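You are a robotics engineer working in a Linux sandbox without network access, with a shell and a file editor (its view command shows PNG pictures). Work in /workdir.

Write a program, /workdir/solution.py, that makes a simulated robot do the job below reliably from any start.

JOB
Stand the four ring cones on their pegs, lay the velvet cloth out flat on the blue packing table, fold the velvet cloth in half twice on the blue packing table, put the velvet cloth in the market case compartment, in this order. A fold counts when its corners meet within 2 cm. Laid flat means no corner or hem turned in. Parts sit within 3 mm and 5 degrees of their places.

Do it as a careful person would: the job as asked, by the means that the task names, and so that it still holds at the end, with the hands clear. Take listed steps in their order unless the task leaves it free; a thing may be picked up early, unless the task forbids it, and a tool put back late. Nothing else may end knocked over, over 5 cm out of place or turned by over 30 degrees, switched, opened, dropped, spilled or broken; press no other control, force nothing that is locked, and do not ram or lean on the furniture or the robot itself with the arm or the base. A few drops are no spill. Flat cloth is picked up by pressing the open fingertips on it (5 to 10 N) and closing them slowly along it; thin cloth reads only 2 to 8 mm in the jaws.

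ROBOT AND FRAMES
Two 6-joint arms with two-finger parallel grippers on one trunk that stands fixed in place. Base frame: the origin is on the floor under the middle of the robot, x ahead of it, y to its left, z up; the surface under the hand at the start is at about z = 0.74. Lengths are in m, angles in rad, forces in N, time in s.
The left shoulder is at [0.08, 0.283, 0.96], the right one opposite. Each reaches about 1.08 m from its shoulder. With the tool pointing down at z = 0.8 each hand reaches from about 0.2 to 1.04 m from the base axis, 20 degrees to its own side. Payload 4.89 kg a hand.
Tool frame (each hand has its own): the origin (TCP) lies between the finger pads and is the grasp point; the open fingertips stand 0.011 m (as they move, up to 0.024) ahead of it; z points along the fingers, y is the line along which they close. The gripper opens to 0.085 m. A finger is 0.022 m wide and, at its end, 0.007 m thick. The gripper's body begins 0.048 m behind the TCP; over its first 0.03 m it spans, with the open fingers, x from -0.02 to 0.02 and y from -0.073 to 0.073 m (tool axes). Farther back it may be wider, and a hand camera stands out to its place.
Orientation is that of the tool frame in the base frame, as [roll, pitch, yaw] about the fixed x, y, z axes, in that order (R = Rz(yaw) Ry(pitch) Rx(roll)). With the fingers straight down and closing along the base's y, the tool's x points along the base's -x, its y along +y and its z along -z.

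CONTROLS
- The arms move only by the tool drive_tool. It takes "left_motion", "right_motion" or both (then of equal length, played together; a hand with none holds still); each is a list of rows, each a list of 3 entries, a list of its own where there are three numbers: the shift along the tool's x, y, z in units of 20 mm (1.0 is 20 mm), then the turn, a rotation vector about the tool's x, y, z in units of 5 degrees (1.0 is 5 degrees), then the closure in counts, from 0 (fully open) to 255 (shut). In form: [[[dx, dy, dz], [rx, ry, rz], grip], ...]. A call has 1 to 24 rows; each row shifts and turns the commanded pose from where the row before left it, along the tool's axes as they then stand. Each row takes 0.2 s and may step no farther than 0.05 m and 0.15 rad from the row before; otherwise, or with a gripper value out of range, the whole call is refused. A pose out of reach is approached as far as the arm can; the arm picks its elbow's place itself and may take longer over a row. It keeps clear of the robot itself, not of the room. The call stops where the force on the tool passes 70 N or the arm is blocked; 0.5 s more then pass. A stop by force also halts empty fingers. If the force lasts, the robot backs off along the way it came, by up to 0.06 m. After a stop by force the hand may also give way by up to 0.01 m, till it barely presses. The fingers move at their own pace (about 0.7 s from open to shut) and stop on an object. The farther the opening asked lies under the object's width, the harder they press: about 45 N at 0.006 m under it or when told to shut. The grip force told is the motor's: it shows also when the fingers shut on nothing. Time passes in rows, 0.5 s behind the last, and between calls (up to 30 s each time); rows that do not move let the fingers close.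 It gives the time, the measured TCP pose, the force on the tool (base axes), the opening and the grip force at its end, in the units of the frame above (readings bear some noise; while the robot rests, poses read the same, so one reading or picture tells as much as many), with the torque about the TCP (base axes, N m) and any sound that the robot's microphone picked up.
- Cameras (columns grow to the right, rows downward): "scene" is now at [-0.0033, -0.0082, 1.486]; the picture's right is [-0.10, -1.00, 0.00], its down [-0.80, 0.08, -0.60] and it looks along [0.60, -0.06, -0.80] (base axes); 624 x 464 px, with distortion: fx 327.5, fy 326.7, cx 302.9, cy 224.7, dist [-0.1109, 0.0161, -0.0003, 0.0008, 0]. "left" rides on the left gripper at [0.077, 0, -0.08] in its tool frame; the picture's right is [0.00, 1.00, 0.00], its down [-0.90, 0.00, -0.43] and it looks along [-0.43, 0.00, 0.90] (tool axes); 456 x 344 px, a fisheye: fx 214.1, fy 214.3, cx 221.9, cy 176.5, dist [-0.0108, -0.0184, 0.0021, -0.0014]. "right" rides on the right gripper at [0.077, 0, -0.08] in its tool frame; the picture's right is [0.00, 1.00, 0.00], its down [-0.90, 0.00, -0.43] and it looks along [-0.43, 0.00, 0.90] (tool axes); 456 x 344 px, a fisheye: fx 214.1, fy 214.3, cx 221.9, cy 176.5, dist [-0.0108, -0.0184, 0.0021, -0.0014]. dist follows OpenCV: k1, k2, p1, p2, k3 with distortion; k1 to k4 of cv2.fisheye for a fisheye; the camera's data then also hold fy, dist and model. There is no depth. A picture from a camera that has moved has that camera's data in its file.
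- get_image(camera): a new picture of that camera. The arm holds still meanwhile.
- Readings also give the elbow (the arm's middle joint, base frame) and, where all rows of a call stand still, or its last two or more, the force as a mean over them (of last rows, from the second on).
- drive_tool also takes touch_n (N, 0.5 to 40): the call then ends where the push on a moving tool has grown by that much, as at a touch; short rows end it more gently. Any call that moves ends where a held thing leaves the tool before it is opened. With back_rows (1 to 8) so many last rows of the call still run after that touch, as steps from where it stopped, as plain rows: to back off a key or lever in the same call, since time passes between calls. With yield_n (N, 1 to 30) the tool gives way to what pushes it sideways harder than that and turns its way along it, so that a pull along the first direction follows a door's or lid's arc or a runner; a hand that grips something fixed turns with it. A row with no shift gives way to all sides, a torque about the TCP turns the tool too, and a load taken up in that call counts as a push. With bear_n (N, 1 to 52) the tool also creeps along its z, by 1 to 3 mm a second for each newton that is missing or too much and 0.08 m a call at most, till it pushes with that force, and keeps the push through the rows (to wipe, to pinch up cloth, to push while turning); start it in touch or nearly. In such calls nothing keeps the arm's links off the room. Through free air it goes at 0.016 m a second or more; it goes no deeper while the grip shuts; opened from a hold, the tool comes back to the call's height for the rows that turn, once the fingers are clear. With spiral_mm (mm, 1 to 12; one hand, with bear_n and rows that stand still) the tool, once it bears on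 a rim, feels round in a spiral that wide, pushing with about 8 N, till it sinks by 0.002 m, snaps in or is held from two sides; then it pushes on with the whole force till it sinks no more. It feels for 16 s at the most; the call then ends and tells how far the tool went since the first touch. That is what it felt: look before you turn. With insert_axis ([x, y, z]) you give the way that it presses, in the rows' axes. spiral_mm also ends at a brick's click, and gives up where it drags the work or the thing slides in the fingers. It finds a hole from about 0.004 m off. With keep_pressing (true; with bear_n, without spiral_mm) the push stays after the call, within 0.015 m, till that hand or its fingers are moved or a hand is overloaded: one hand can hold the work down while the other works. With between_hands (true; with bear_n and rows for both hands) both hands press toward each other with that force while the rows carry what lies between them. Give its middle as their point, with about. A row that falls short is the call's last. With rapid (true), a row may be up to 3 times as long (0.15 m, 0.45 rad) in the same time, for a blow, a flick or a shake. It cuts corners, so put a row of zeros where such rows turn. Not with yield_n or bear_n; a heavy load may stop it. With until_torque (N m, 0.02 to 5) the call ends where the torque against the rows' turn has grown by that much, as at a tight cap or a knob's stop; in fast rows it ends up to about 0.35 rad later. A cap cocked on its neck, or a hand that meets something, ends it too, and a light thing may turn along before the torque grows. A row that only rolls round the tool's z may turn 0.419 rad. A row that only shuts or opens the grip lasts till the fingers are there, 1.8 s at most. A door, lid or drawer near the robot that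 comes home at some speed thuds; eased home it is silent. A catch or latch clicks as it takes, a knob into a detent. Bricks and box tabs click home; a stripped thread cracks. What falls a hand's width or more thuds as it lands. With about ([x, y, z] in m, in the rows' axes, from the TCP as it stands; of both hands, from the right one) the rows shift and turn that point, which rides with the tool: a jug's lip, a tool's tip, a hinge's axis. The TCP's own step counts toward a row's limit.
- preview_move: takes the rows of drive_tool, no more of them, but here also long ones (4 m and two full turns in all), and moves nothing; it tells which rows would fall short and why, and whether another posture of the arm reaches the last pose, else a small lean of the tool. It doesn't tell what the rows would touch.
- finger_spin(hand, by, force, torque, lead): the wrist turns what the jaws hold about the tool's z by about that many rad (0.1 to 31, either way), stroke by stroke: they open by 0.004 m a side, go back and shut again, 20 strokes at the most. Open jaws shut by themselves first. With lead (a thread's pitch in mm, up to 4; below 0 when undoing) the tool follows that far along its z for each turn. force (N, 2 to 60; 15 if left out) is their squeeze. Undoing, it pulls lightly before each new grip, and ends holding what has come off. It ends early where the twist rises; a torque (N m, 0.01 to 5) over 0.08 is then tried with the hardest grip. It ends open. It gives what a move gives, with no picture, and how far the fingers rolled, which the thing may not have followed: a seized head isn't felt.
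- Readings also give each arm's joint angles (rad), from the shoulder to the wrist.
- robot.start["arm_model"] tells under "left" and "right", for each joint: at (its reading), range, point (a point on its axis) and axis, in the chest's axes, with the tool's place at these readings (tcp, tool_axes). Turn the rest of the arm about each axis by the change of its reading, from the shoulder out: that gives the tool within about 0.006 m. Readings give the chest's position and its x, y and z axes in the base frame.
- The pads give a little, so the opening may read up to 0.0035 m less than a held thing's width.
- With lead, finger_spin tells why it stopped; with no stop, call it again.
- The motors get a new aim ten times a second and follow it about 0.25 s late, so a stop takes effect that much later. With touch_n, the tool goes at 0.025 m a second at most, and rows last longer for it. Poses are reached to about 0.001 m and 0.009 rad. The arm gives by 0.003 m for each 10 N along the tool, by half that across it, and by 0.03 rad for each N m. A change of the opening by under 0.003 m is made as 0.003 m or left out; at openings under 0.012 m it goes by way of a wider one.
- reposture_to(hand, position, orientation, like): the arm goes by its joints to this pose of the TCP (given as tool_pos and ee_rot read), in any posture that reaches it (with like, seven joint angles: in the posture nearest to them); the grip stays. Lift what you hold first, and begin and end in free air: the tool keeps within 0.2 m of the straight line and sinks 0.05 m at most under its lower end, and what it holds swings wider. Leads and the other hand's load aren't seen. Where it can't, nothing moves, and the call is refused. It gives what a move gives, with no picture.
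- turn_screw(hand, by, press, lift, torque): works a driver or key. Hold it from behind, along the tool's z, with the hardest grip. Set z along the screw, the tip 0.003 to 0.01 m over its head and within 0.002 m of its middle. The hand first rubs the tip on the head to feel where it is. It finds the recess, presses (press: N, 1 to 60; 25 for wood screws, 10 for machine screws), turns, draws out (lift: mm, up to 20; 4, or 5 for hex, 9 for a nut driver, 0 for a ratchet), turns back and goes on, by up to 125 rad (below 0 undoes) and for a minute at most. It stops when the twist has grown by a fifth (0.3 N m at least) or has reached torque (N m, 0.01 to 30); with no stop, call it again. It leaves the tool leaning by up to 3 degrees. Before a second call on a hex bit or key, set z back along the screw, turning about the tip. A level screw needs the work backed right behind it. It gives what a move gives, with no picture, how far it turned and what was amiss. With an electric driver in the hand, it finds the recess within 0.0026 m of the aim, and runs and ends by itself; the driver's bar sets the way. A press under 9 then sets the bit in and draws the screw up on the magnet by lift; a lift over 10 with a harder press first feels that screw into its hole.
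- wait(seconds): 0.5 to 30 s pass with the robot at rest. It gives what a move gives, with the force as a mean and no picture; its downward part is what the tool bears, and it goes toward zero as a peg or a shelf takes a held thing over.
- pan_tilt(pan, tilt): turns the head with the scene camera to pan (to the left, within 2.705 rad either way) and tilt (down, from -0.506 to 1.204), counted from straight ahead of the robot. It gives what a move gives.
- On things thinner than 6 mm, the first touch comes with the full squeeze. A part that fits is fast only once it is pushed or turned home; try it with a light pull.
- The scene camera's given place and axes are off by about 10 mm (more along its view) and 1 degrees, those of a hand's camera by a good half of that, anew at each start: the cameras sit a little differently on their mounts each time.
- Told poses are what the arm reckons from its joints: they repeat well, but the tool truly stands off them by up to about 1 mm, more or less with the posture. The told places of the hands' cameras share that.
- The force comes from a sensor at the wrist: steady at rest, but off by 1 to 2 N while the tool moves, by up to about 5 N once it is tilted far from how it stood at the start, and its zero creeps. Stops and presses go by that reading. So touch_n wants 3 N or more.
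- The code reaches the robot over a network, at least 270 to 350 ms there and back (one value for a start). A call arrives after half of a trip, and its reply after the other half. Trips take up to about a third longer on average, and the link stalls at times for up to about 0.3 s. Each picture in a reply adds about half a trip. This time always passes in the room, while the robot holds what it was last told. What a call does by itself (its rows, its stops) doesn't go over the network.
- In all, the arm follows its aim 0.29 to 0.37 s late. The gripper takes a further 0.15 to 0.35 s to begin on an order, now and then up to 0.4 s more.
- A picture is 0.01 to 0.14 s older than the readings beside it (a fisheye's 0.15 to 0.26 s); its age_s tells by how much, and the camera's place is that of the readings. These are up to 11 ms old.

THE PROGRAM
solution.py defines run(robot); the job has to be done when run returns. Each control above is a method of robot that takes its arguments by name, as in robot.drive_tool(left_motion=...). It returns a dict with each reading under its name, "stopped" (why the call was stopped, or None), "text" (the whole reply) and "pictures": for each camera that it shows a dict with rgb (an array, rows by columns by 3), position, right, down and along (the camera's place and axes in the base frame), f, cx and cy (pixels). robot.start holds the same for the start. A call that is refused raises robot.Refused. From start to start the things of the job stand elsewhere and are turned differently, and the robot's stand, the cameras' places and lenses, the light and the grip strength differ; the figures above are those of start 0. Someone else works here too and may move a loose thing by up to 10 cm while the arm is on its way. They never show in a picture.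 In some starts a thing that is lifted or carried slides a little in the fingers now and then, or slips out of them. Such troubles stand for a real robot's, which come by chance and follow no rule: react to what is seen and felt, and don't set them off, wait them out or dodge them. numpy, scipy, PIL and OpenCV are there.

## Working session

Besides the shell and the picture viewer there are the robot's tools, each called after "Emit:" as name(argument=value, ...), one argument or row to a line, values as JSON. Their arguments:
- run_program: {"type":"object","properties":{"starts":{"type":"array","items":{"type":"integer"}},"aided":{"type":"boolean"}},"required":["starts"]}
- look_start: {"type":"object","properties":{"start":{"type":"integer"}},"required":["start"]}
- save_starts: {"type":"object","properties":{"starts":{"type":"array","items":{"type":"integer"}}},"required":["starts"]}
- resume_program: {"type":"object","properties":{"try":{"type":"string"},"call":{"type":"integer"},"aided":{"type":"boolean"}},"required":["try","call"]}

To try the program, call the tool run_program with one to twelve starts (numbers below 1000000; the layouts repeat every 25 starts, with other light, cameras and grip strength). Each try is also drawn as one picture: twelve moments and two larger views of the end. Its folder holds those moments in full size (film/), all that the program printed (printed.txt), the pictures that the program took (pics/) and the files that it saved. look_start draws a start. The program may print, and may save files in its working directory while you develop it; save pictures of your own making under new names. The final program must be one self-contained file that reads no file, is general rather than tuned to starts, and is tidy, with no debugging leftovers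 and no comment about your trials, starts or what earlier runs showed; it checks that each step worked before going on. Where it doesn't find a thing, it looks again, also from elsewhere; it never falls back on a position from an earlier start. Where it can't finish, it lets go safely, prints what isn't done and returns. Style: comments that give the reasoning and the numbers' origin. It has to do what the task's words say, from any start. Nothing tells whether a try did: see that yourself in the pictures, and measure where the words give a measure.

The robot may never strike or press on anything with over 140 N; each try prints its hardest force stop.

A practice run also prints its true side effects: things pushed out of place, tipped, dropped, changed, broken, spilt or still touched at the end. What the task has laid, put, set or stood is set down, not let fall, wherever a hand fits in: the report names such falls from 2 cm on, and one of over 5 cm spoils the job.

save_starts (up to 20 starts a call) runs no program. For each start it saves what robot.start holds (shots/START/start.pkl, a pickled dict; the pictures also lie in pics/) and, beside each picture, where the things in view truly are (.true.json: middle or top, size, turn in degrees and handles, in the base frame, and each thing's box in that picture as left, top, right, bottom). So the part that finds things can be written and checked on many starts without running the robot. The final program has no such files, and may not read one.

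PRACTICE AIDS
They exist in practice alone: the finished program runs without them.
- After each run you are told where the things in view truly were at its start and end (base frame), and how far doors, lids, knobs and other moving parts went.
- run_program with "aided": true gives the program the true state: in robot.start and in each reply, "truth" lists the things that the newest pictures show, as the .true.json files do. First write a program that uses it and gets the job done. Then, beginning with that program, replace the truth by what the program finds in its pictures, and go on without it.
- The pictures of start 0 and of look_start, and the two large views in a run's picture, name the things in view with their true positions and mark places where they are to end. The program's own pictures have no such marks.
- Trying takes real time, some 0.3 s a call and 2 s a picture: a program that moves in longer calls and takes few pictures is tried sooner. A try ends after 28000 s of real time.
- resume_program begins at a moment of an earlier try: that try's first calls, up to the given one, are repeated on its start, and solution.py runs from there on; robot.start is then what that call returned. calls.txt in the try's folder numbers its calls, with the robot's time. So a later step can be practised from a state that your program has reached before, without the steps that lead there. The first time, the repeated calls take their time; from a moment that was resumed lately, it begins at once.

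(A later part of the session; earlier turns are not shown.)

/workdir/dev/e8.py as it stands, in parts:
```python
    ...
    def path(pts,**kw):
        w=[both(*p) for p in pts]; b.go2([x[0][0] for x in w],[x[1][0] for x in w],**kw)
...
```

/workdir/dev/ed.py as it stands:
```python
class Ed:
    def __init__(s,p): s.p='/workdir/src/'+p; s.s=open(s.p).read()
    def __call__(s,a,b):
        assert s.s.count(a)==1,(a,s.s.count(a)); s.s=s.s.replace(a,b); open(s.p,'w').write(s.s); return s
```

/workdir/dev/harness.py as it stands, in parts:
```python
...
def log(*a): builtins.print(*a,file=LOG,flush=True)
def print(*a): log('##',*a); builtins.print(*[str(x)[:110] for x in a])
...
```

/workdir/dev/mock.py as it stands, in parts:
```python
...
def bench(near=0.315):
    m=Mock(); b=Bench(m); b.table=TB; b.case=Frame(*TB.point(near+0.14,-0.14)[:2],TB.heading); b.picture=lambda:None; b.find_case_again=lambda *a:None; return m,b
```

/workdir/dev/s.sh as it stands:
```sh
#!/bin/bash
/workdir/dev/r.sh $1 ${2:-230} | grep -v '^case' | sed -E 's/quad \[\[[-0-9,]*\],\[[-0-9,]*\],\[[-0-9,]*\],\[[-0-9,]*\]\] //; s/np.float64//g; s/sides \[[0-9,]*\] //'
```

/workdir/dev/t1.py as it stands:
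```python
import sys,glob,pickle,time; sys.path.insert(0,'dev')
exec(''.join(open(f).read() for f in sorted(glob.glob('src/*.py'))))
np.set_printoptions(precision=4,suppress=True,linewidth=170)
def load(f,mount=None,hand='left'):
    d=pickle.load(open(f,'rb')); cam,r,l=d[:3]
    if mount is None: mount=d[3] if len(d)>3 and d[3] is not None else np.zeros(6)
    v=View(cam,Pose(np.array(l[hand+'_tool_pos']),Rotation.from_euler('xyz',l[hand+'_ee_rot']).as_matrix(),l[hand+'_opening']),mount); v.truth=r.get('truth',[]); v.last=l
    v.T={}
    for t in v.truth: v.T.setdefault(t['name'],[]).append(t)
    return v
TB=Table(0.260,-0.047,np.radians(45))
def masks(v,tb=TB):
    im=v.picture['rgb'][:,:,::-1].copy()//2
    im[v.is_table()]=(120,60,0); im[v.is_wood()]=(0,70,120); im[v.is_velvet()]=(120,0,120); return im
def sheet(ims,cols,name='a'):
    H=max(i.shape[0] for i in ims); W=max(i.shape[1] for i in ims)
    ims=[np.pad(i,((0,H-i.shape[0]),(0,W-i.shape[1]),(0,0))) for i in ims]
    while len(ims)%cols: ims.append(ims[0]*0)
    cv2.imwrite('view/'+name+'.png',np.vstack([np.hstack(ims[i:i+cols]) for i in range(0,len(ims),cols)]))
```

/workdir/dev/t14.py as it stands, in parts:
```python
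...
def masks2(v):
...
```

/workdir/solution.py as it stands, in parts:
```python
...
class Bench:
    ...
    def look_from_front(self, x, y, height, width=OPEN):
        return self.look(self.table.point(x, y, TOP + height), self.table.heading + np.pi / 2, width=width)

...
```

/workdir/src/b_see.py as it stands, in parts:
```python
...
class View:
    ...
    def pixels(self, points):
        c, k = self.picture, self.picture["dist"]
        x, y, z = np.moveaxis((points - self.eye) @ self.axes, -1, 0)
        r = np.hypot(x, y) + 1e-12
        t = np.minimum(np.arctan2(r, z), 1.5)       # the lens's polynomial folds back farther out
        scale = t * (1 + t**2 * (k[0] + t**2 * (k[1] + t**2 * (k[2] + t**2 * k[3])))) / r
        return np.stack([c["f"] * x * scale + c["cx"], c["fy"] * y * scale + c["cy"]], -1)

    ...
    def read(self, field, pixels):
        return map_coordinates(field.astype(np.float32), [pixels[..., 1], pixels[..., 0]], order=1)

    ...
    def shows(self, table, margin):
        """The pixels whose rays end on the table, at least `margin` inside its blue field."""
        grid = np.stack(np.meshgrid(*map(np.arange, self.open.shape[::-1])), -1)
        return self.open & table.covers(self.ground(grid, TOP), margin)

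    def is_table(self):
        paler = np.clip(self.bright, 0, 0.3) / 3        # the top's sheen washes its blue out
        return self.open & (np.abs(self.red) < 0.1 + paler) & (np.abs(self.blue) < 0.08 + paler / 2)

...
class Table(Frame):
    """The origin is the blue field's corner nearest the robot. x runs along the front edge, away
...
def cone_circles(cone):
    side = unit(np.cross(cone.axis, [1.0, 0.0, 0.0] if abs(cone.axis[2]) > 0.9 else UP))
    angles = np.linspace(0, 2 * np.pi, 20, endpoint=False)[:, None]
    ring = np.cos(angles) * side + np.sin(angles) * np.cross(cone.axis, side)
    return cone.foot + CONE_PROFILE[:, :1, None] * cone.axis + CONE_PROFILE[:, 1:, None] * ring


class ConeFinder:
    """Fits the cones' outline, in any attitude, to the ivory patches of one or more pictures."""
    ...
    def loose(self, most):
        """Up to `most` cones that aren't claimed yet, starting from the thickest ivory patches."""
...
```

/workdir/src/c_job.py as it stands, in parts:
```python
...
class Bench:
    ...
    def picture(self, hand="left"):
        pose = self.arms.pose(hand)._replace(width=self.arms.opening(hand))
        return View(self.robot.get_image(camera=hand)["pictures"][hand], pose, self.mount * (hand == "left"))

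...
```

```bash
cd /workdir; sed -n 330,640p src/d_cloth.py
```

```text
        body = np.sign(np.cross(span, cloth.middle - middle)[2]) * np.pi / 4
        twists = {"left": wrap(heading_of(-span) - body - heading_of(corners[0].inward)),
                  "right": wrap(heading_of(span) + body - heading_of(corners[1].inward))}

        def held(p, across, spread, twisted=by_corners):
            swing = wrap(heading_of(across) - heading_of(span))
            return [leaning(hand, p + side * spread / 2 * unit(across), yaws[hand] + swing + twisted * twists[hand])
                    for hand, side in zip(HANDS, (1, -1))]

        def lead(pairs, **options):
            return arms.move(dict(zip(HANDS, zip(*pairs))), **options)

        start = min(np.linalg.norm(span), longest - 0.055)       # each pinch takes up some of the hem
        x = min(self.FLAT_AT[0] + 0.09 * (not by_corners), bench.near_wall() - 0.165)
        over = table.point(x, -0.28, 1.13)           # the hanging cloth clears the cones
        toward = at_height(over - middle, 0)
        rise = [at_height(middle + min(1.0, drawn / np.linalg.norm(toward)) * toward, z)
                for drawn, z in ((0.012, 0.83), (0.07, 0.98), (0.17, 1.12))]
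        lead([held(p, span, start, by_corners and p is rise[-1]) for p in rise], step=0.03)
        lead([held(over, table.x, start)], step=0.03)
        lead([held(over, table.x, longest)], step=0.002, touch_n=6)
        spread = np.linalg.norm(self.pair()[1])
        way = [(-0.3, 1.03), (-0.22, 0.985)]
        if by_corners and spread > 0.205:
            way += [(-0.1, 0.89), (0.0, 0.8), (0.045, 0.772)]
        else:
            way += [(-0.12, 0.87), (-0.04, 0.775)]
        lead([held(table.point(x, y, z), table.x, spread) for y, z in way], step=0.03)
        for hand in HANDS:
            arms.hold([hand], 0.05)
            arms.lift([hand], 0.1, step=0.03)
            # Two thirds of an open cloth lie on the table now. A doubled one would slide off the edge.
            if hand == "left" and way[-1][0] > 0:
                lying = find_cloth(bench.look_from_front(x + 0.14, 0.0, 0.33), table, TOP)[0]
                if lying is None or lying.area < 0.45 * CLOTH_SIDE ** 2:
                    raise Mishap("the cloth didn't hang open")
        bench.park("right")
        self.expect(x, -0.1)

    def make_room(self):
        """Slide the case and the board clear of the cloth's places. Returns whether either moved."""
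        bench = self.bench
        moved = bench.slide_case(self.CASE_LATER)
        board = bench.find_board()
        if board is None:
            return moved
        ends = np.meshgrid(np.linspace(-1, 1, 26) * BOARD_LENGTH / 2, np.array([-1, 1]) * BOARD_WIDTH / 2)
        x, y = self.table.local(board.point(*ends)).reshape(-1, 2).T
        # Clear of the folded strip that is slid along the front edge, and of the laid-out cloth.
        back = max(0.0, y.max() + CLOTH_SIDE - 0.012)
        beside = y - back > self.FLAT_AT[1] - CLOTH_SIDE / 2 - 0.01
        along = max(0.0, self.FLAT_AT[0] + CLOTH_SIDE / 2 + 0.025 - x[beside].min(initial=1.0))
        if back < 0.006 and along < 0.012:
            return moved
        self.board_home = self.board_home or board
        bench.slide_board(board, along * self.table.x - back * self.table.y)
        return True

    def draw_on(self):
        """Two shut hands press on the rear corners and draw the hanging part onto the table."""
        bench, arms, table = self.bench, self.arms, self.table
        self.make_room()
        cloth = self.find()
        left, right = (cloth.points[np.argmax(cloth.points @ (side * table.x - table.y))] for side in (1, -1))
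        across = unit(left - right)
        inward = 0.02 * np.cross(UP, across)
        heading = heading_of(across)
        poses = {"left": fingertips_at(left - 0.03 * across + inward, down(heading - np.pi / 2), SHUT),
                 "right": fingertips_at(right + 0.03 * across + inward, down(heading), SHUT)}
        bench.travel(**{hand: raised(pose, 0.04) for hand, pose in poses.items()})
        self.make_sure(cloth, left)
        arms.move({hand: [raised(pose, 0.002)] for hand, pose in poses.items()}, step=0.015)
        self.press(HANDS, self.STEADY)
        # What is missing of the rear hem's length hangs over the table's end.
        hidden = np.clip(CLOTH_SIDE - np.linalg.norm(left - right), 0.0, 0.04)
        goal = table.point(self.FLAT_AT[0] + hidden / 2, self.FLAT_AT[1] - CLOTH_SIDE / 2 + 0.02, self.pair()[0][2])
        self.carry(table.x, [goal], step=0.012, bear_n=self.STEADY)
        arms.lift(HANDS, 0.05, step=0.02)
        bench.park("right")


class ClothWork(Spreading):
    """Steps two to four. Each round looks at the cloth and does what its outline calls for.

    The table's front edge serves twice: cloth that is drawn on over it comes to lie straight, and
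    cloth that juts out over it can be taken by its faces, with all its layers and without a crease."""
    # Nearer than this along the front edge, a level left hand would bring its wrist into the trunk.
    EDGE_X = 0.5
    BITE_Y = RIM + 0.0025          # the fingertips stay just clear of the table's edge
    # By the number of folds: the outline's length, and the greatest width and length that it can
    # have while the corners meet. Corners 2 cm apart add 1 cm across a crease and 2 cm along it.
    FOLDED = {1: (0.301, 0.166, 0.319), 2: (0.153, 0.161, 0.161)}
    # Two layers read 2.2 mm or more in the jaws and four 3.5; with one fewer it is 1.5 and 3.2.
    LEAST_OPENING = {2: 0.0021, 4: 0.0034}

    def __init__(self, bench):
        super().__init__(bench)
        self.case_home = bench.near_wall()
        self.open_side = None      # the way in which the hems of the first fold face
        self.misses = 0            # grips in a row at the edge that have left out a layer

    def run(self):
        for _ in range(40):
            try:
                if self.advance(self.find()):
                    return
            except Mishap as mishap:
                print("cloth, trying again:", mishap)
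                self.set_down()
        raise Unfinished("the cloth didn't come to lie as it should")

    def advance(self, cloth):
        """Check what has been done so far and take the next step. Returns whether none was left."""
        while self.folds and not self.is_folded(cloth):
            self.folds -= 1
        bench, case = self.bench, self.bench.case
        # How far each point of the outline lies beyond the compartment's walls, taken at their outer faces.
        x, y = case.local(cloth.points).T
        beyond = np.max([-CASE_LENGTH / 2 - x, x - DIVIDER_X - WALL / 2, np.abs(y) - CASE_WIDTH / 2], axis=0)
        if self.folds == 2 and beyond.max() < 0:
            return not self.tidy()
        if self.folds == 2 and beyond.max() < 0.035:
            self.drag(cloth, cloth.middle, case.x, 0.0, [case.point(COMPARTMENT_X, 0.0)])
        elif sum(bench.in_case(point) for point in cloth.points) > 100:
            self.fetch(cloth, sorted(cloth.corners(), key=lambda corner: bench.in_case(corner.point)))
        elif self.folds == 2:
            self.stow(cloth)
        elif self.folds == 1:
            self.second_fold(cloth)
        elif self.flatten(cloth):
            self.first_fold(cloth)
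        return False

    def is_folded(self, cloth):
        # In the case, shade and the rounder lie of its creases add up to 7 mm to the outline.
        width, length = np.array(cloth.size()) - 0.007 * self.bench.in_case(cloth.middle)
        _, widest, longest = self.FOLDED[self.folds]
        # Up to 35 mm of its length may hang over the table's edge, out of sight.
        return width < widest and length < longest and cloth.area > CLOTH_SIDE / 2 * (CLOTH_SIDE / self.folds - 0.04)

    def first_fold(self, cloth):
        """Lift the cloth along its middle line, so that the halves hang together; then hang it
        beyond the table's front edge and draw it back on."""
        arms, table = self.arms, self.table
        a, b, c, d = cloth.hems(table.y)
        left, right = (a + d) / 2, (b + c) / 2
        across = unit(left - right)
        # A narrow pinch, 30 mm inside the hems, raises a single ridge.
        self.pinch(cloth, {"left": fingertips_at(left - 0.03 * across, down(heading_of(-across)), 0.044),
                           "right": fingertips_at(right + 0.03 * across, down(heading_of(across)), 0.044)}, 6, True)
        self.folds, self.open_side = 1, table.y
        middle, span = self.pair()
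        self.carry(span, [middle + 0.03 * UP, middle + 0.155 * UP], step=0.02)
        x = table.local(middle)[0]
        self.carry(table.x, [table.point(x, y, z) for y, z in ((0.04, 0.915), (0.04, 0.785), (0.0, 0.775), (-0.18, 0.772))],
                   step=0.02)
        # The finger that follows brushes the pinched ridge down.
        arms.hold(HANDS, 0.04)
        self.carry(table.x, [table.point(x, -0.21, z) for z in (0.782, 0.85)], step=0.02)
        self.bench.park("right")

    def edgewise(self, frame, x, y, z, pitch, width=None):
        """The hand with its fingertips at a place in `frame`, pointing to the rear and `pitch`
        degrees down, and its jaws one above the other."""
        rear = frame.heading - np.pi / 2
        R = down(frame.heading, np.radians(90 - pitch), rear)
        return Pose(frame.point(x, y, TOP + z) - TIP_SHUT * R[:, 2], R, width)

    def bring_to_edge(self, cloth, end, side, jut, inside):
        """Slide the folded cloth till its edge that faces `end` juts out over the table's front edge,
        with EDGE_X lying `inside` its edge that faces `side`. Returns a frame at the place for the
        fingertips, square to the cloth, and where in that frame the cloth's middle lies."""
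        table, half = self.table, self.FOLDED[self.folds][0] / 2
        goal = table.point(self.EDGE_X + (CLOTH_SIDE / 4 - inside) * np.sign(np.cross(end, side)[2]),
                           RIM + jut + 0.006 * self.misses - half)
        for slack in (1, 1, 1.5, 2, 2):
            # What juts out droops, so the cloth is located by its other end.
            a, b, c, d = cloth.hems(end)
            axis = unit(a + b - c - d)
            middle = (c + d) / 2 + half * axis
            spin = wrap(heading_of(table.y) - heading_of(axis))
            if np.all(np.abs([spin, *(table.local(goal) - table.local(middle))]) < slack * np.array([0.07, 0.008, 0.004])):
                bite = Frame(*table.point(self.EDGE_X, self.BITE_Y)[:2], table.heading - spin)
                return bite, bite.local(middle)
            # It is turned first, where its corners clear the case and stay on the table.
            room = table.point(min(table.local(middle)[0], self.EDGE_X - 0.03), min(table.local(goal)[1], -0.115))
            turned = self.drag(cloth, middle, axis, spin, [room, goal] if abs(spin) > 0.2 else [goal])
            self.open_side, end = turned @ self.open_side, turned @ axis
            cloth = self.find()
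        raise Mishap("the cloth didn't slide to the table's edge")

    def take_at_edge(self, bite, layers):
        """Close the level left hand on what juts out over the front edge. The jaws go round the
        drooping cloth, and come up to its own level as they close."""
        arms = self.arms
        width, z = 0.034 + layers * self.LAYER, layers * 0.0012 - 0.005
        self.bench.travel(left=self.edgewise(bite, 0, 0.02, 0.1, 70, width))
        self.make_sure(self.seen, bite.point(0, -0.09))
        arms.move({"left": [self.edgewise(bite, 0, 0.04, z, 5)]}, step=0.03)
        arms.move({"left": [self.edgewise(bite, 0, 0, z, 5)]}, step=0.01, touch_n=5)
        with suppress(Slip):
            arms.move({"left": [raised(arms.pose("left"), 0.004)._replace(width=0.014)]}, rows=4)
        if self.squeeze(["left"], layers)[0] < self.LEAST_OPENING[layers]:
            self.leave_edge(bite, "the jaws missed a layer at the edge")

    def leave_edge(self, bite, why):
        """Give up a grip that lacks a layer. The next one bites deeper; if the third fails too, that
        layer isn't where the fold should have left it, and the cloth has to be spread anew."""
        here = self.arms.pose("left")
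        with suppress(Slip):
            self.arms.hold(["left"], 0.04, rows=3)
        self.arms.move({"left": [drawn_back(here, 0.04), self.edgewise(bite, 0, 0.02, 0.1, 70)]}, step=0.02)
        self.misses = (self.misses + 1) % 3
        self.folds *= self.misses > 0
        raise Mishap(why)

    def second_fold(self, cloth):
        """Turn the folded cloth so that one end juts out, and carry that end over to the other. The
        first fold leaves its upper layer a little short at the end that is far from the robot. That
        end is the one to lift, since its upper layer then takes the shorter, inner way round."""
        arms = self.arms
        bite, (_, crease) = self.bring_to_edge(cloth, np.cross(self.open_side, UP), self.open_side, 0.021, 0.058)
        self.take_at_edge(bite, 2)
        self.folds = 2
        ahead = 0.011              # the cloth bends this far ahead of the fingertips
        radius = -crease - ahead

        def held(y, z, most):       # the hand leans back as far as it can reach, up to `most`
            for pitch in range(int(most), 0, -1):
                pose = drawn_back(self.edgewise(bite, 0, crease + y, self.LAYER + z, pitch), ahead)
                if reaches("left", pose):
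                    return pose
            raise Mishap("the fold is out of reach")

        # On the way up the end is kept slack and turned upright early; a taut one would pull the
        # lower half along. It comes down in a straight line, so that the upper half is drawn out
        # over the lower one. From a round arc its sides would land first, and too far in.
        up = [held((radius ** 1.35 - z ** 1.35) ** (1 / 1.35), z, min(90, 5 + 85 * z / 0.05))
              for z in np.r_[np.linspace(0.008, radius - 0.008, 12), radius - 0.003, radius]]
        bends = [(0.0, radius), (-0.03, radius - 0.013), (-radius - 0.006, 0.008)]
        over = [held(y, z, 90 + min(45, np.degrees(np.arctan2(-y, z))))
                for y, z in np.vstack([np.linspace(*bends[:2], 5)[1:], np.linspace(*bends[1:], 15)[1:]])]
        passed = [raised(arms.pose("left"), 0.002)]
        for way in (up, over):
            arms.move({"left": way}, step=0.02)
            passed += way
            if arms.opening("left") < self.LEAST_OPENING[2]:
                arms.move({"left": passed[::-1]}, step=0.02)
                self.leave_edge(bite, "a layer slid from the jaws")
        self.misses = 0
        # As the hand leaves to the rear, its upper finger brushes the end down.
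        arms.hold(["left"], 0.024, rows=2)
        y = crease - radius - 0.04
        arms.move({"left": [self.edgewise(bite, 0, y, 0.013, 95)]}, step=0.008)
        arms.move({"left": [self.edgewise(bite, 0, y, 0.08, 90)]}, step=0.02)
        self.expect(self.EDGE_X, crease - CLOTH_SIDE / 4)

    def stow(self, cloth):
        """Take the folded cloth by its open side, near the four corners, and lay it into the
        compartment the same way up. The second fold then keeps the unheld side from flopping."""
        bench, arms = self.bench, self.arms
        bite, (aside, middle) = self.bring_to_edge(cloth, self.open_side, np.cross(UP, self.open_side), 0.024, 0.042)
        bench.find_case_again()
        self.take_at_edge(bite, 4)
        self.misses = 0
        radius = 0.067 - middle    # from the fingertips to where the far edge rolls
        obstacles = bench.obstacles(bench.seated_cones())

        def arc(frame, x, y, z, degrees):
            """The jaws stay as level as the case's wall allows. Tilted ones would shift the layers
            against each other, by the angle times the layers' distance."""
            angle = np.radians(degrees)
            for pitch in range(5, 90):
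                pose = self.edgewise(frame, x, y + radius * np.cos(angle), z + radius * np.sin(angle), pitch, 0.02)
                if frame is bite or clearance(pose, obstacles) > 0.003:
                    break
            return pose._replace(width=None)

        # From 0.18 m the far edge hangs 25 mm above the case's walls. The cloth goes a little toward
        # the divider, to leave room for the fingers that pull the case.
        x = COMPARTMENT_X + 0.008 - aside
        arms.move({"left": [arc(bite, 0, -radius, 0.005, degrees) for degrees in range(5, 91, 5)]
                   + [arc(bite, 0, -radius, 0.06, 90)]}, step=0.015)
        arms.move({"left": [arc(bench.case, x, -0.083, z, 90) for z in (0.06, 0.01)]}, step=0.02)
        # The far edge lands first and is drawn along by 15 mm, which keeps the layers taut.
        arms.move({"left": [arc(bench.case, x, -0.083 + 0.015 * (90 - degrees) / 70, 0.01, degrees)
                            for degrees in range(85, 9, -5)]}, step=0.012)
        arms.hold(["left"], 0.02, rows=2)
        here = arms.pose("left")
        arms.move({"left": [drawn_back(here, 0.03), raised(drawn_back(here, 0.04), 0.05)]}, step=0.01)
        bench.find_case_again()
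        self.expect(*self.table.local(bench.case.point(COMPARTMENT_X, 0.0)))

    def tidy(self):
        """Slide the board and the case back to where they were. Returns whether either moved."""
        bench = self.bench
        board = self.board_home and bench.find_board()
        moved = bool(board) and np.linalg.norm(self.board_home.origin - board.origin) > 0.01
        if moved:
            bench.slide_board(board, self.board_home.origin - board.origin)
        moved = bench.slide_case(self.case_home) or moved
        self.expect(*self.table.local(bench.case.point(COMPARTMENT_X, 0.0)))
        return moved
```

```bash
cd /workdir; cat > dev/t13.py <<'E'
import sys,re; sys.path.insert(0,'dev')
from t1 import *
ims=[]
for f in sys.argv[1:]:
    v=load('runs/'+f+'.pkl'); F=ConeFinder([v],TB)
    c=np.mean([t['centre'] for t in v.T['ring cone'] if t['centre'][1]<0.11] or [t['centre'] for t in v.T['ring cone']],axis=0); x,y=v.pixels(c).astype(int); x0,y0=max(0,x-100),max(0,y-50)
    crop=lambda im:cv2.resize(im[y0:y0+100,x0:x0+200],None,fx=2,fy=2,interpolation=cv2.INTER_CUBIC)
    vote=cv2.resize(F.votes[0],v.open.shape[::-1]); g=lambda a:cv2.cvtColor(np.clip(a,0,255).astype(np.uint8),cv2.COLOR_GRAY2BGR)
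    ims+=[crop(v.picture['rgb'][:,:,::-1].copy()),crop(g(127+127*vote)),crop(g(127+1000*v.purple))]
sheet(ims,3)
E
python3 dev/t13.py 053_start18/p06 055_start29/p06 055_start44/p06 053_start23/p10 055_start34/p06; python3 - <<'E'
import sys; sys.path.insert(0,'dev')
from t14 import *
for d in ('053_start18','055_start29','055_start44','053_start23','060_start70','045_start1','060_start68'):
  for p in (5,6,9):
    v=load('runs/%s/p%02d.pkl'%(d,p)); c,b=masks2(v)
    P=lambda a,m,q:'%6.3f'*len(q)%tuple(np.percentile(a[m],q)) if m.any() else '-'
    t=v.is_table()&v.shows(TB,0.02)
    print(d,p,'cone',P(v.purple,c,[20,50,80]),'board',P(v.purple,b,[20,50,80]),'table',P(v.purple,t,[20,50,80]),np.median(v.picture['rgb'][t],axis=0),np.median(v.picture['rgb'][c],axis=0))
E
```

```text
053_start18 5 cone -0.038-0.016 0.008 board  0.020 0.041 0.060 table -0.008 0.021 0.048 [100. 128. 155.] [148. 153. 147.]
053_start18 6 cone -0.076-0.050-0.028 board  0.012 0.028 0.046 table -0.022-0.006 0.022 [ 92. 116. 143.] [168. 172. 163.]
053_start18 9 cone -0.031 0.002 0.025 board  0.034 0.057 0.077 table -0.008 0.021 0.048 [ 98. 127. 153.] [155. 155. 145.]
055_start29 5 cone  0.040 0.047 0.057 board  0.077 0.090 0.098 table  0.001 0.038 0.052 [107. 141. 170.] [225. 227. 216.]
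055_start29 6 cone -0.025 0.004 0.016 board  0.060 0.068 0.076 table -0.018 0.008 0.022 [ 83. 110. 134.] [145. 149. 141.]
055_start29 9 cone -0.019 0.028 0.049 board  0.081 0.094 0.102 table  0.001 0.038 0.053 [108. 142. 170.] [208.  205.5 186. ]
055_start44 5 cone -0.044-0.034-0.027 board  0.007 0.021 0.031 table -0.017-0.006 0.002 [109. 130. 147.] [151.  151.5 138. ]
055_start44 6 cone -0.098-0.044-0.032 board  0.017 0.026 0.034 table -0.014-0.005 0.002 [ 81. 100. 116.] [165. 160. 139.]
055_start44 9 cone -0.057-0.037-0.021 board  0.011 0.030 0.040 table -0.017-0.006 0.002 [ 99. 119. 134.] [144.  144.  127.5]
053_start23 5 cone -0.006 0.009 0.023 board  0.070 0.079 0.088 table  0.020 0.035 0.042 [111. 125. 139.] [155. 146. 128.]
053_start23 6 cone -0.086-0.051-0.030 board  0.033 0.041 0.049 table -0.022-0.003 0.010 [ 86. 104. 117.] [144. 134. 111.]
053_start23 9 cone -0.022 0.007 0.023 board  0.071 0.080 0.089 table  0.024 0.039 0.047 [108. 123. 137.] [160. 151. 130.]
060_start70 5 cone -0.018-0.005 0.006 board  0.045 0.064 0.083 table -0.011 0.010 0.027 [ 73.  95. 115.] [188. 186. 169.]
060_start70 6 cone -0.050-0.032-0.017 board  0.032 0.045 0.057 table -0.020 0.001 0.016 [ 75.  96. 118.] [184. 179. 159.]
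060_start70 9 cone -0.059-0.023-0.006 board  0.050 0.062 0.078 table -0.010 0.010 0.026 [ 77.  99. 121.] [200.5 193.  165.5]
045_start1 5 cone -0.011-0.007 0.001 board  0.031 0.049 0.063 table  0.002 0.010 0.020 [108. 151. 187.] [164. 188. 188.]
045_start1 6 cone -0.065-0.024-0.014 board  0.044 0.050 0.057 table -0.008 0.001 0.012 [ 95. 134. 168.] [161. 180. 175.]
045_start1 9 cone -0.051-0.009 0.003 board  0.041 0.058 0.071 table  0.001 0.010 0.019 [104. 146. 181.] [166. 186. 178.]
060_start68 5 cone -0.020-0.014-0.010 board  0.050 0.058 0.070 table -0.014 0.004 0.016 [ 83. 108. 140.] [139.  144.  146.5]
060_start68 6 cone -0.068-0.040-0.028 board  0.045 0.052 0.058 table -0.008 0.003 0.012 [ 82. 106. 136.] [148. 154. 152.]
060_start68 9 cone -0.049-0.020-0.009 board  0.050 0.057 0.067 table -0.013 0.005 0.017 [ 82. 106. 138.] [136. 140. 139.]
```

View /workdir/view/a.png

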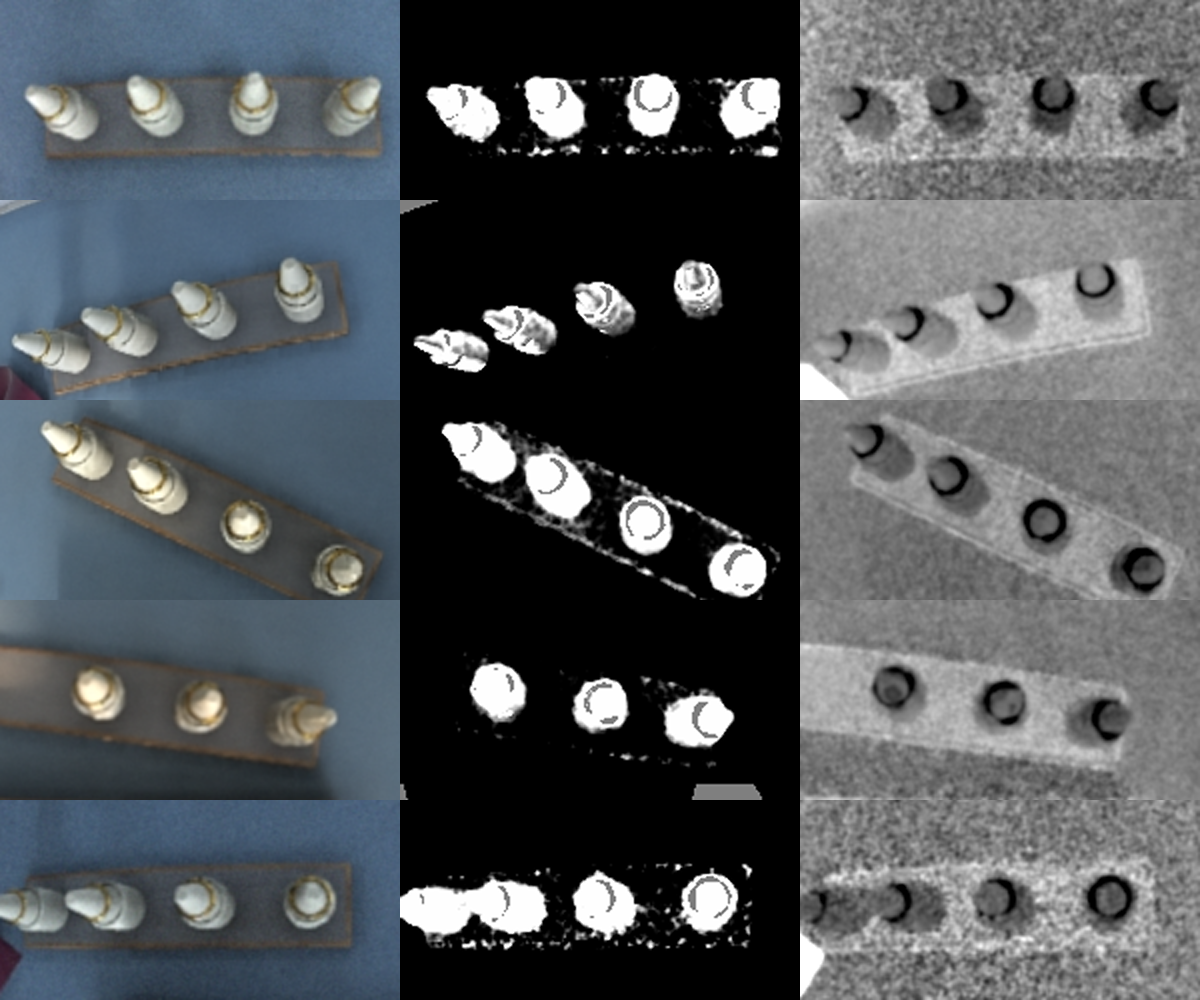

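```bash
cd /workdir; python3 - <<'E'
import sys; sys.path.insert(0,'dev')
from ed import Ed
e=Ed('b_see.py')
e('''    0.4 to 1 and -0.1 to 0.3 on the velvet. A patch of sunlight raises one about as much as it
    lowers the other, so their sum, `purple`, tells the board (0.04) from a cone (-0.04) in any light."""
''','''    0.4 to 1 and -0.1 to 0.3 on the velvet."""
''')
e('''        self.purple, self.bright = self.red + self.blue, logs[..., 1]
''','''        self.bright = logs[..., 1]
''')
e('''        return self.open & (self.purple > 0.22) & (self.red > 0.25)
''','''        return self.open & (self.red + self.blue > 0.22) & (self.red > 0.25)

    def purple(self):
        """Red plus blue, less that of the table nearby. Sunlight raises one about as much as it
        lowers the other, so this tells the board (0.045) from a cone (-0.03) in a sunny patch too."""
        both, table = self.red + self.blue, self.is_table().astype(np.float32)
        return both - cv2.GaussianBlur(both * table, (0, 0), 25) / (cv2.GaussianBlur(table, (0, 0), 25) + 1e-3)
''')
e('''cv2.GaussianBlur(view.purple, (0, 0), 1.5)''','''cv2.GaussianBlur(view.purple(), (0, 0), 1.5)''')
e('''(purple > 0.015) & (purple < 0.12)''','''(purple > 0.01) & (purple < 0.12)''')
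e('''np.clip((0.03 - view.purple) / 0.04, 0, 1)''','''np.clip((0.04 - view.purple()) / 0.03, 0, 1)''')
E
sed -i 's/v\.purple)/v.purple())/' dev/t13.py
(OMP_NUM_THREADS=1 python3 dev/t18.py 0 > /tmp/r0.txt 2>&1 &  OMP_NUM_THREADS=1 python3 dev/t18.py 1 > /tmp/r1.txt 2>&1; wait); sort /tmp/r0.txt /tmp/r1.txt | sed 's/np.float64//g; s/board.*(\([5-9]\|[1-9][0-9]\), .*/BOARD &/; s/ board \[(.*//' | awk '{ if ($4<0.8 || $0 ~ /\[\(/ || $0 ~ /BOARD|None/) print }'; grep -c None /tmp/r?.txt; grep "## survey" runs/053_start19/log.txt runs/055_start44/log.txt runs/055_start34/log.txt runs/053_start23/log.txt | cut -c1-200 | head -22
```

```text
045_start2 seat 2.2 0.96  loose 4.8 [(17, 41, 39, 90), (21, 44, 39, 91), (25, 12, 102, 90), (29, 42, 39, 90), (33, 26, 90, 91)] board []
053_start19 seat 1.7 0.91  loose 4.3 [(14, 'n', 1, 2), (14, 27, 102, 0)]
053_start23 seat 1.3 0.83  loose 4.8 [(22, 16, 86, 90), (27, 35, 50, 90), (32, 37, 49, 90), (36, 44, 45, 90)] board []
055_start29 seat 1.5 0.84  loose 4.0  BOARD
055_start34 seat 2.0 0.96  loose 3.3 [(6, 16, 33, 0)]
055_start44 seat 1.5 0.92  loose 4.9 [(6, 25, 112, 0), (10, 25, 125, 0), (14, 'n', 1, 2), (14, 21, 114, 0)]
060_start70 seat 1.4 0.88  loose 4.2 [(6, 4, 133, 0), (10, 5, 132, 0), (15, 6, 133, 0), (20, 5, 133, 0), (25, 7, 133, 0)] board []
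/tmp/r0.txt:0
/tmp/r1.txt:0
runs/053_start19/log.txt:## survey 0 [([0.0, 0.9, 0.0], 0, 0), ([-2.4, 1.7, 0.0], 0, 0), ([1.6, 3.7, 51.6], 65, 0)] pic 7
runs/053_start19/log.txt:## survey 1 [([-0.3, 0.6, 0.0], 0, 0), ([-0.5, 3.5, 53.3], 64, 0)] pic 11
runs/053_start19/log.txt:## survey 2 [([-0.4, 3.3, 53.3], 52, 0)] pic 15
runs/053_start19/log.txt:## survey 3 [([8.8, 4.4, -8.7], 109, 0)] pic 22
runs/053_start19/log.txt:## survey 4 [] pic 28
runs/053_start19/log.txt:## survey 4 [] pic 150
runs/055_start44/log.txt:## survey 0 [([2.7, 1.1, 0.0], 0, 0), ([-34.5, 4.5, 87.1], 143, 0), ([2.4, 2.0, 0.0], 0, 0)] pic 7
runs/055_start44/log.txt:## survey 1 [([2.4, 0.5, 0.0], 0, 0), ([-0.6, 8.4, 53.0], 42, 0)] pic 11
runs/055_start44/log.txt:## survey 2 [([-3.9, 1.1, 0.0], 0, 0), ([20.1, 4.5, -25.0], 90, 0)] pic 15
runs/055_start44/log.txt:## survey 3 [([18.9, 2.9, -25.0], 90, 0)] pic 19
runs/055_start44/log.txt:## survey 4 [] pic 25
runs/055_start44/log.txt:## survey 4 [] pic 67
runs/055_start34/log.txt:## survey 0 [([-0.3, 2.8, 0.0], 0, 0), ([0.2, 3.6, 0.0], 0, 0), ([10.2, 12.1, -2.7], 35, 0), ([0.1, 3.3, 0.0], 0, 0)] pic 7
runs/055_start34/log.txt:## survey 1 [([-0.1, 3.4, 0.0], 0, 0), ([-0.3, 3.9, 0.0], 0, 0), ([-0.6, 2.4, 0.0], 0, 0)] pic 11
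runs/055_start34/log.txt:## survey 2 [([0.5, 2.1, 0.0], 0, 0), ([-0.0, 3.2, 0.0], 0, 0)] pic 15
runs/055_start34/log.txt:## survey 3 [([0.5, 2.8, 0.0], 0, 0)] pic 19
runs/055_start34/log.txt:## survey 4 [] pic 22
runs/055_start34/log.txt:## survey 4 [] pic 60
runs/053_start23/log.txt:## survey 0 [([-6.8, 2.3, 0.0], 0, 0), ([-1.9, 3.6, 0.0], 0, 0), ([-0.6, 3.0, 0.0], 0, 0), ([-0.2, 1.5, 0.0], 0, 0)] pic 7
runs/053_start23/log.txt:## survey 1 [([-0.3, 1.4, 0.0], 0, 0), ([-0.6, 2.3, 0.0], 0, 0), ([-0.4, 1.6, 0.0], 0, 0)] pic 11
runs/053_start23/log.txt:## survey 0 [([-1.1, 2.9, 0.0], 0, 0), ([-0.2, 1.6, 0.0], 0, 0)] pic 15
runs/053_start23/log.txt:## survey 0 [([-0.3, 0.9, 0.0], 0, 0), ([-2.3, 0.3, 0.0], 0, 0), ([-2.3, 1.5, 0.0], 0, 0)] pic 19
```

```bash
cd /workdir; cat > dev/t19.py <<'E'
import sys,re; sys.path.insert(0,'dev')
from t1 import *
ims=[]
for a in sys.argv[1:]:
    d,n,k=a.split(':'); n=int(n); L=open('runs/'+d+'/log.txt').read(); m=re.search(r'table \[([^\]]*)\]',L); tb=Table(*map(float,m[1].split()))
    vs=[load('runs/%s/p%02d.pkl'%(d,j)) for j in (n-1,n)]; F=ConeFinder(vs,tb); votes=[cv2.resize(x,vs[0].open.shape[::-1]) for x in F.votes]
    cs=F.loose(int(k))
    for v,vote in zip(vs,votes):
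        c=np.mean([c.foot for c in cs],axis=0); x,y=v.pixels(c).astype(int); x0,y0=max(0,x-80),max(0,y-60)
        for im in (v.picture['rgb'][:,:,::-1].copy(),cv2.cvtColor((127+127*vote).astype(np.uint8),cv2.COLOR_GRAY2BGR)):
            im=cv2.resize(im[y0:y0+110,x0:x0+160],None,fx=2,fy=2,interpolation=cv2.INTER_CUBIC)
            for c in cs:
                for ring in v.pixels(cone_circles(c))[[0,1,5]]: cv2.polylines(im,[((ring-[x0,y0]+0.5)*2).astype(np.int32)],True,(0,0,255) if c.axis[2]<1 else (0,200,0),1)
            ims.append(im)
sheet(ims,4)
E
python3 dev/t19.py 060_start70:6:4 055_start44:6:4 055_start34:6:4
```

```text
(no output)
```

View /workdir/view/a.png

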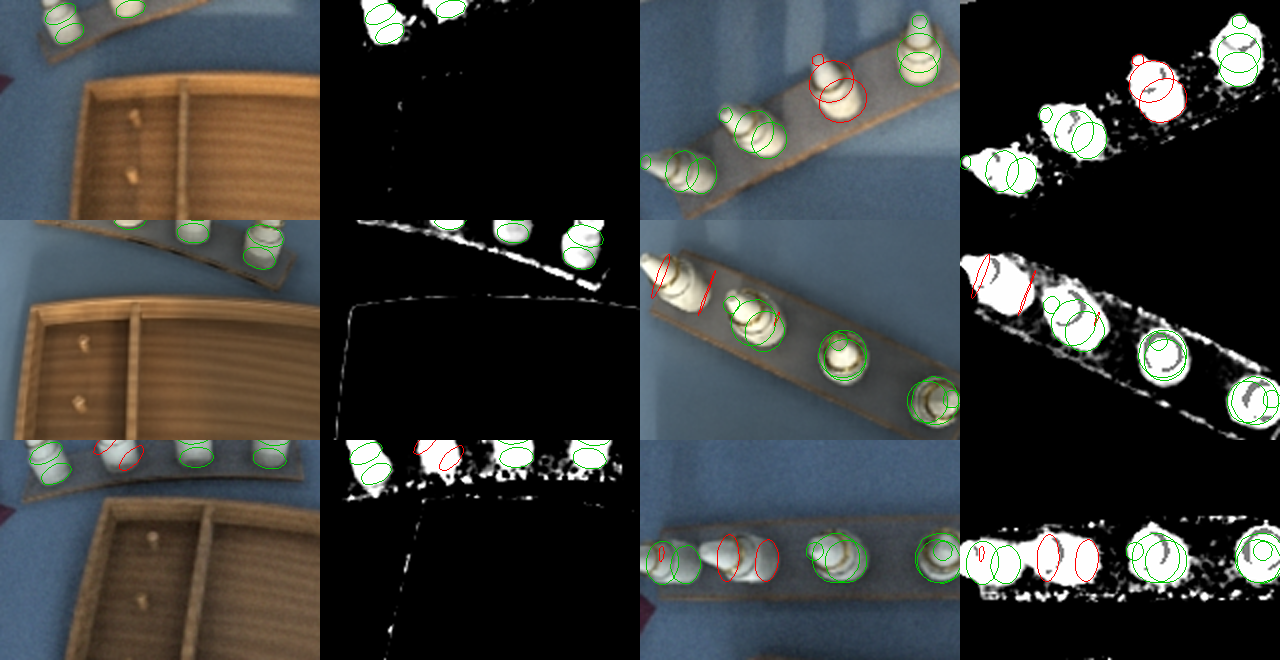

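```bash
cd /workdir; python3 - <<'E'
import sys; sys.path.insert(0,'dev')
from ed import Ed
e=Ed('cc_cones.py')
e('''        for places in ([(x, -0.3)], [(x - 0.25, -0.1), (x - 0.25, -0.3)], [(x + 0.3, -0.05), (x + 0.25, -0.25)],
                       [(x + 0.1, -0.1), (x - 0.1, -0.1)]):
            views += [bench.look_from_front(*place, 0.3) for place in places]
            finder = ConeFinder(views[-2:], bench.table)
''','''        # Behind the case, on either side of it, and over it. It takes two views to tell a cone's tilt.
        for places in ([(x + 0.08, -0.3), (x - 0.04, -0.3)], [(x - 0.25, -0.1), (x - 0.25, -0.3)],
                       [(x + 0.3, -0.05), (x + 0.25, -0.25)], [(x + 0.1, -0.1), (x - 0.1, -0.1)]):
            views += [bench.look_from_front(*place, 0.3) for place in places]
            finder = ConeFinder(views[-3:], bench.table)
''')
E
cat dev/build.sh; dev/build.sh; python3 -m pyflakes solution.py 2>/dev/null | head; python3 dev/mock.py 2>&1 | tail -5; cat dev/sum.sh
```

```text
#!/bin/bash
# build.sh [extra files]: dev build with harness; build.sh final: clean build
cd /workdir
if [ "$1" = final ]; then cat src/*.py > solution.py; else cat src/*.py dev/harness.py "$@" > solution.py; fi
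python3 -m py_compile solution.py && echo built
built
#!/bin/bash
cd /workdir; for d in runs/$1_start*; do echo "${d##*start}: $(grep -E '^## (first_fold|second_fold|stow|take_at|cloth, try|cones, try|Stopped|CRASH|real)' $d/log.txt | sed -E 's/^## take_at_edge.* (o[0-9.]+ g[0-9]+) o.*/\1/; s/^## (...)[a-z_]* call ([0-9]+).*top ([0-9.]+) /\1@\2 /; s/GAP3d //; s/level /l/; s/GAPS //; s/\.0//g; s/## c(loth|ones), trying again:/!/; s/## //' | cut -c1-48 | tr '\n' '|')"; done
```

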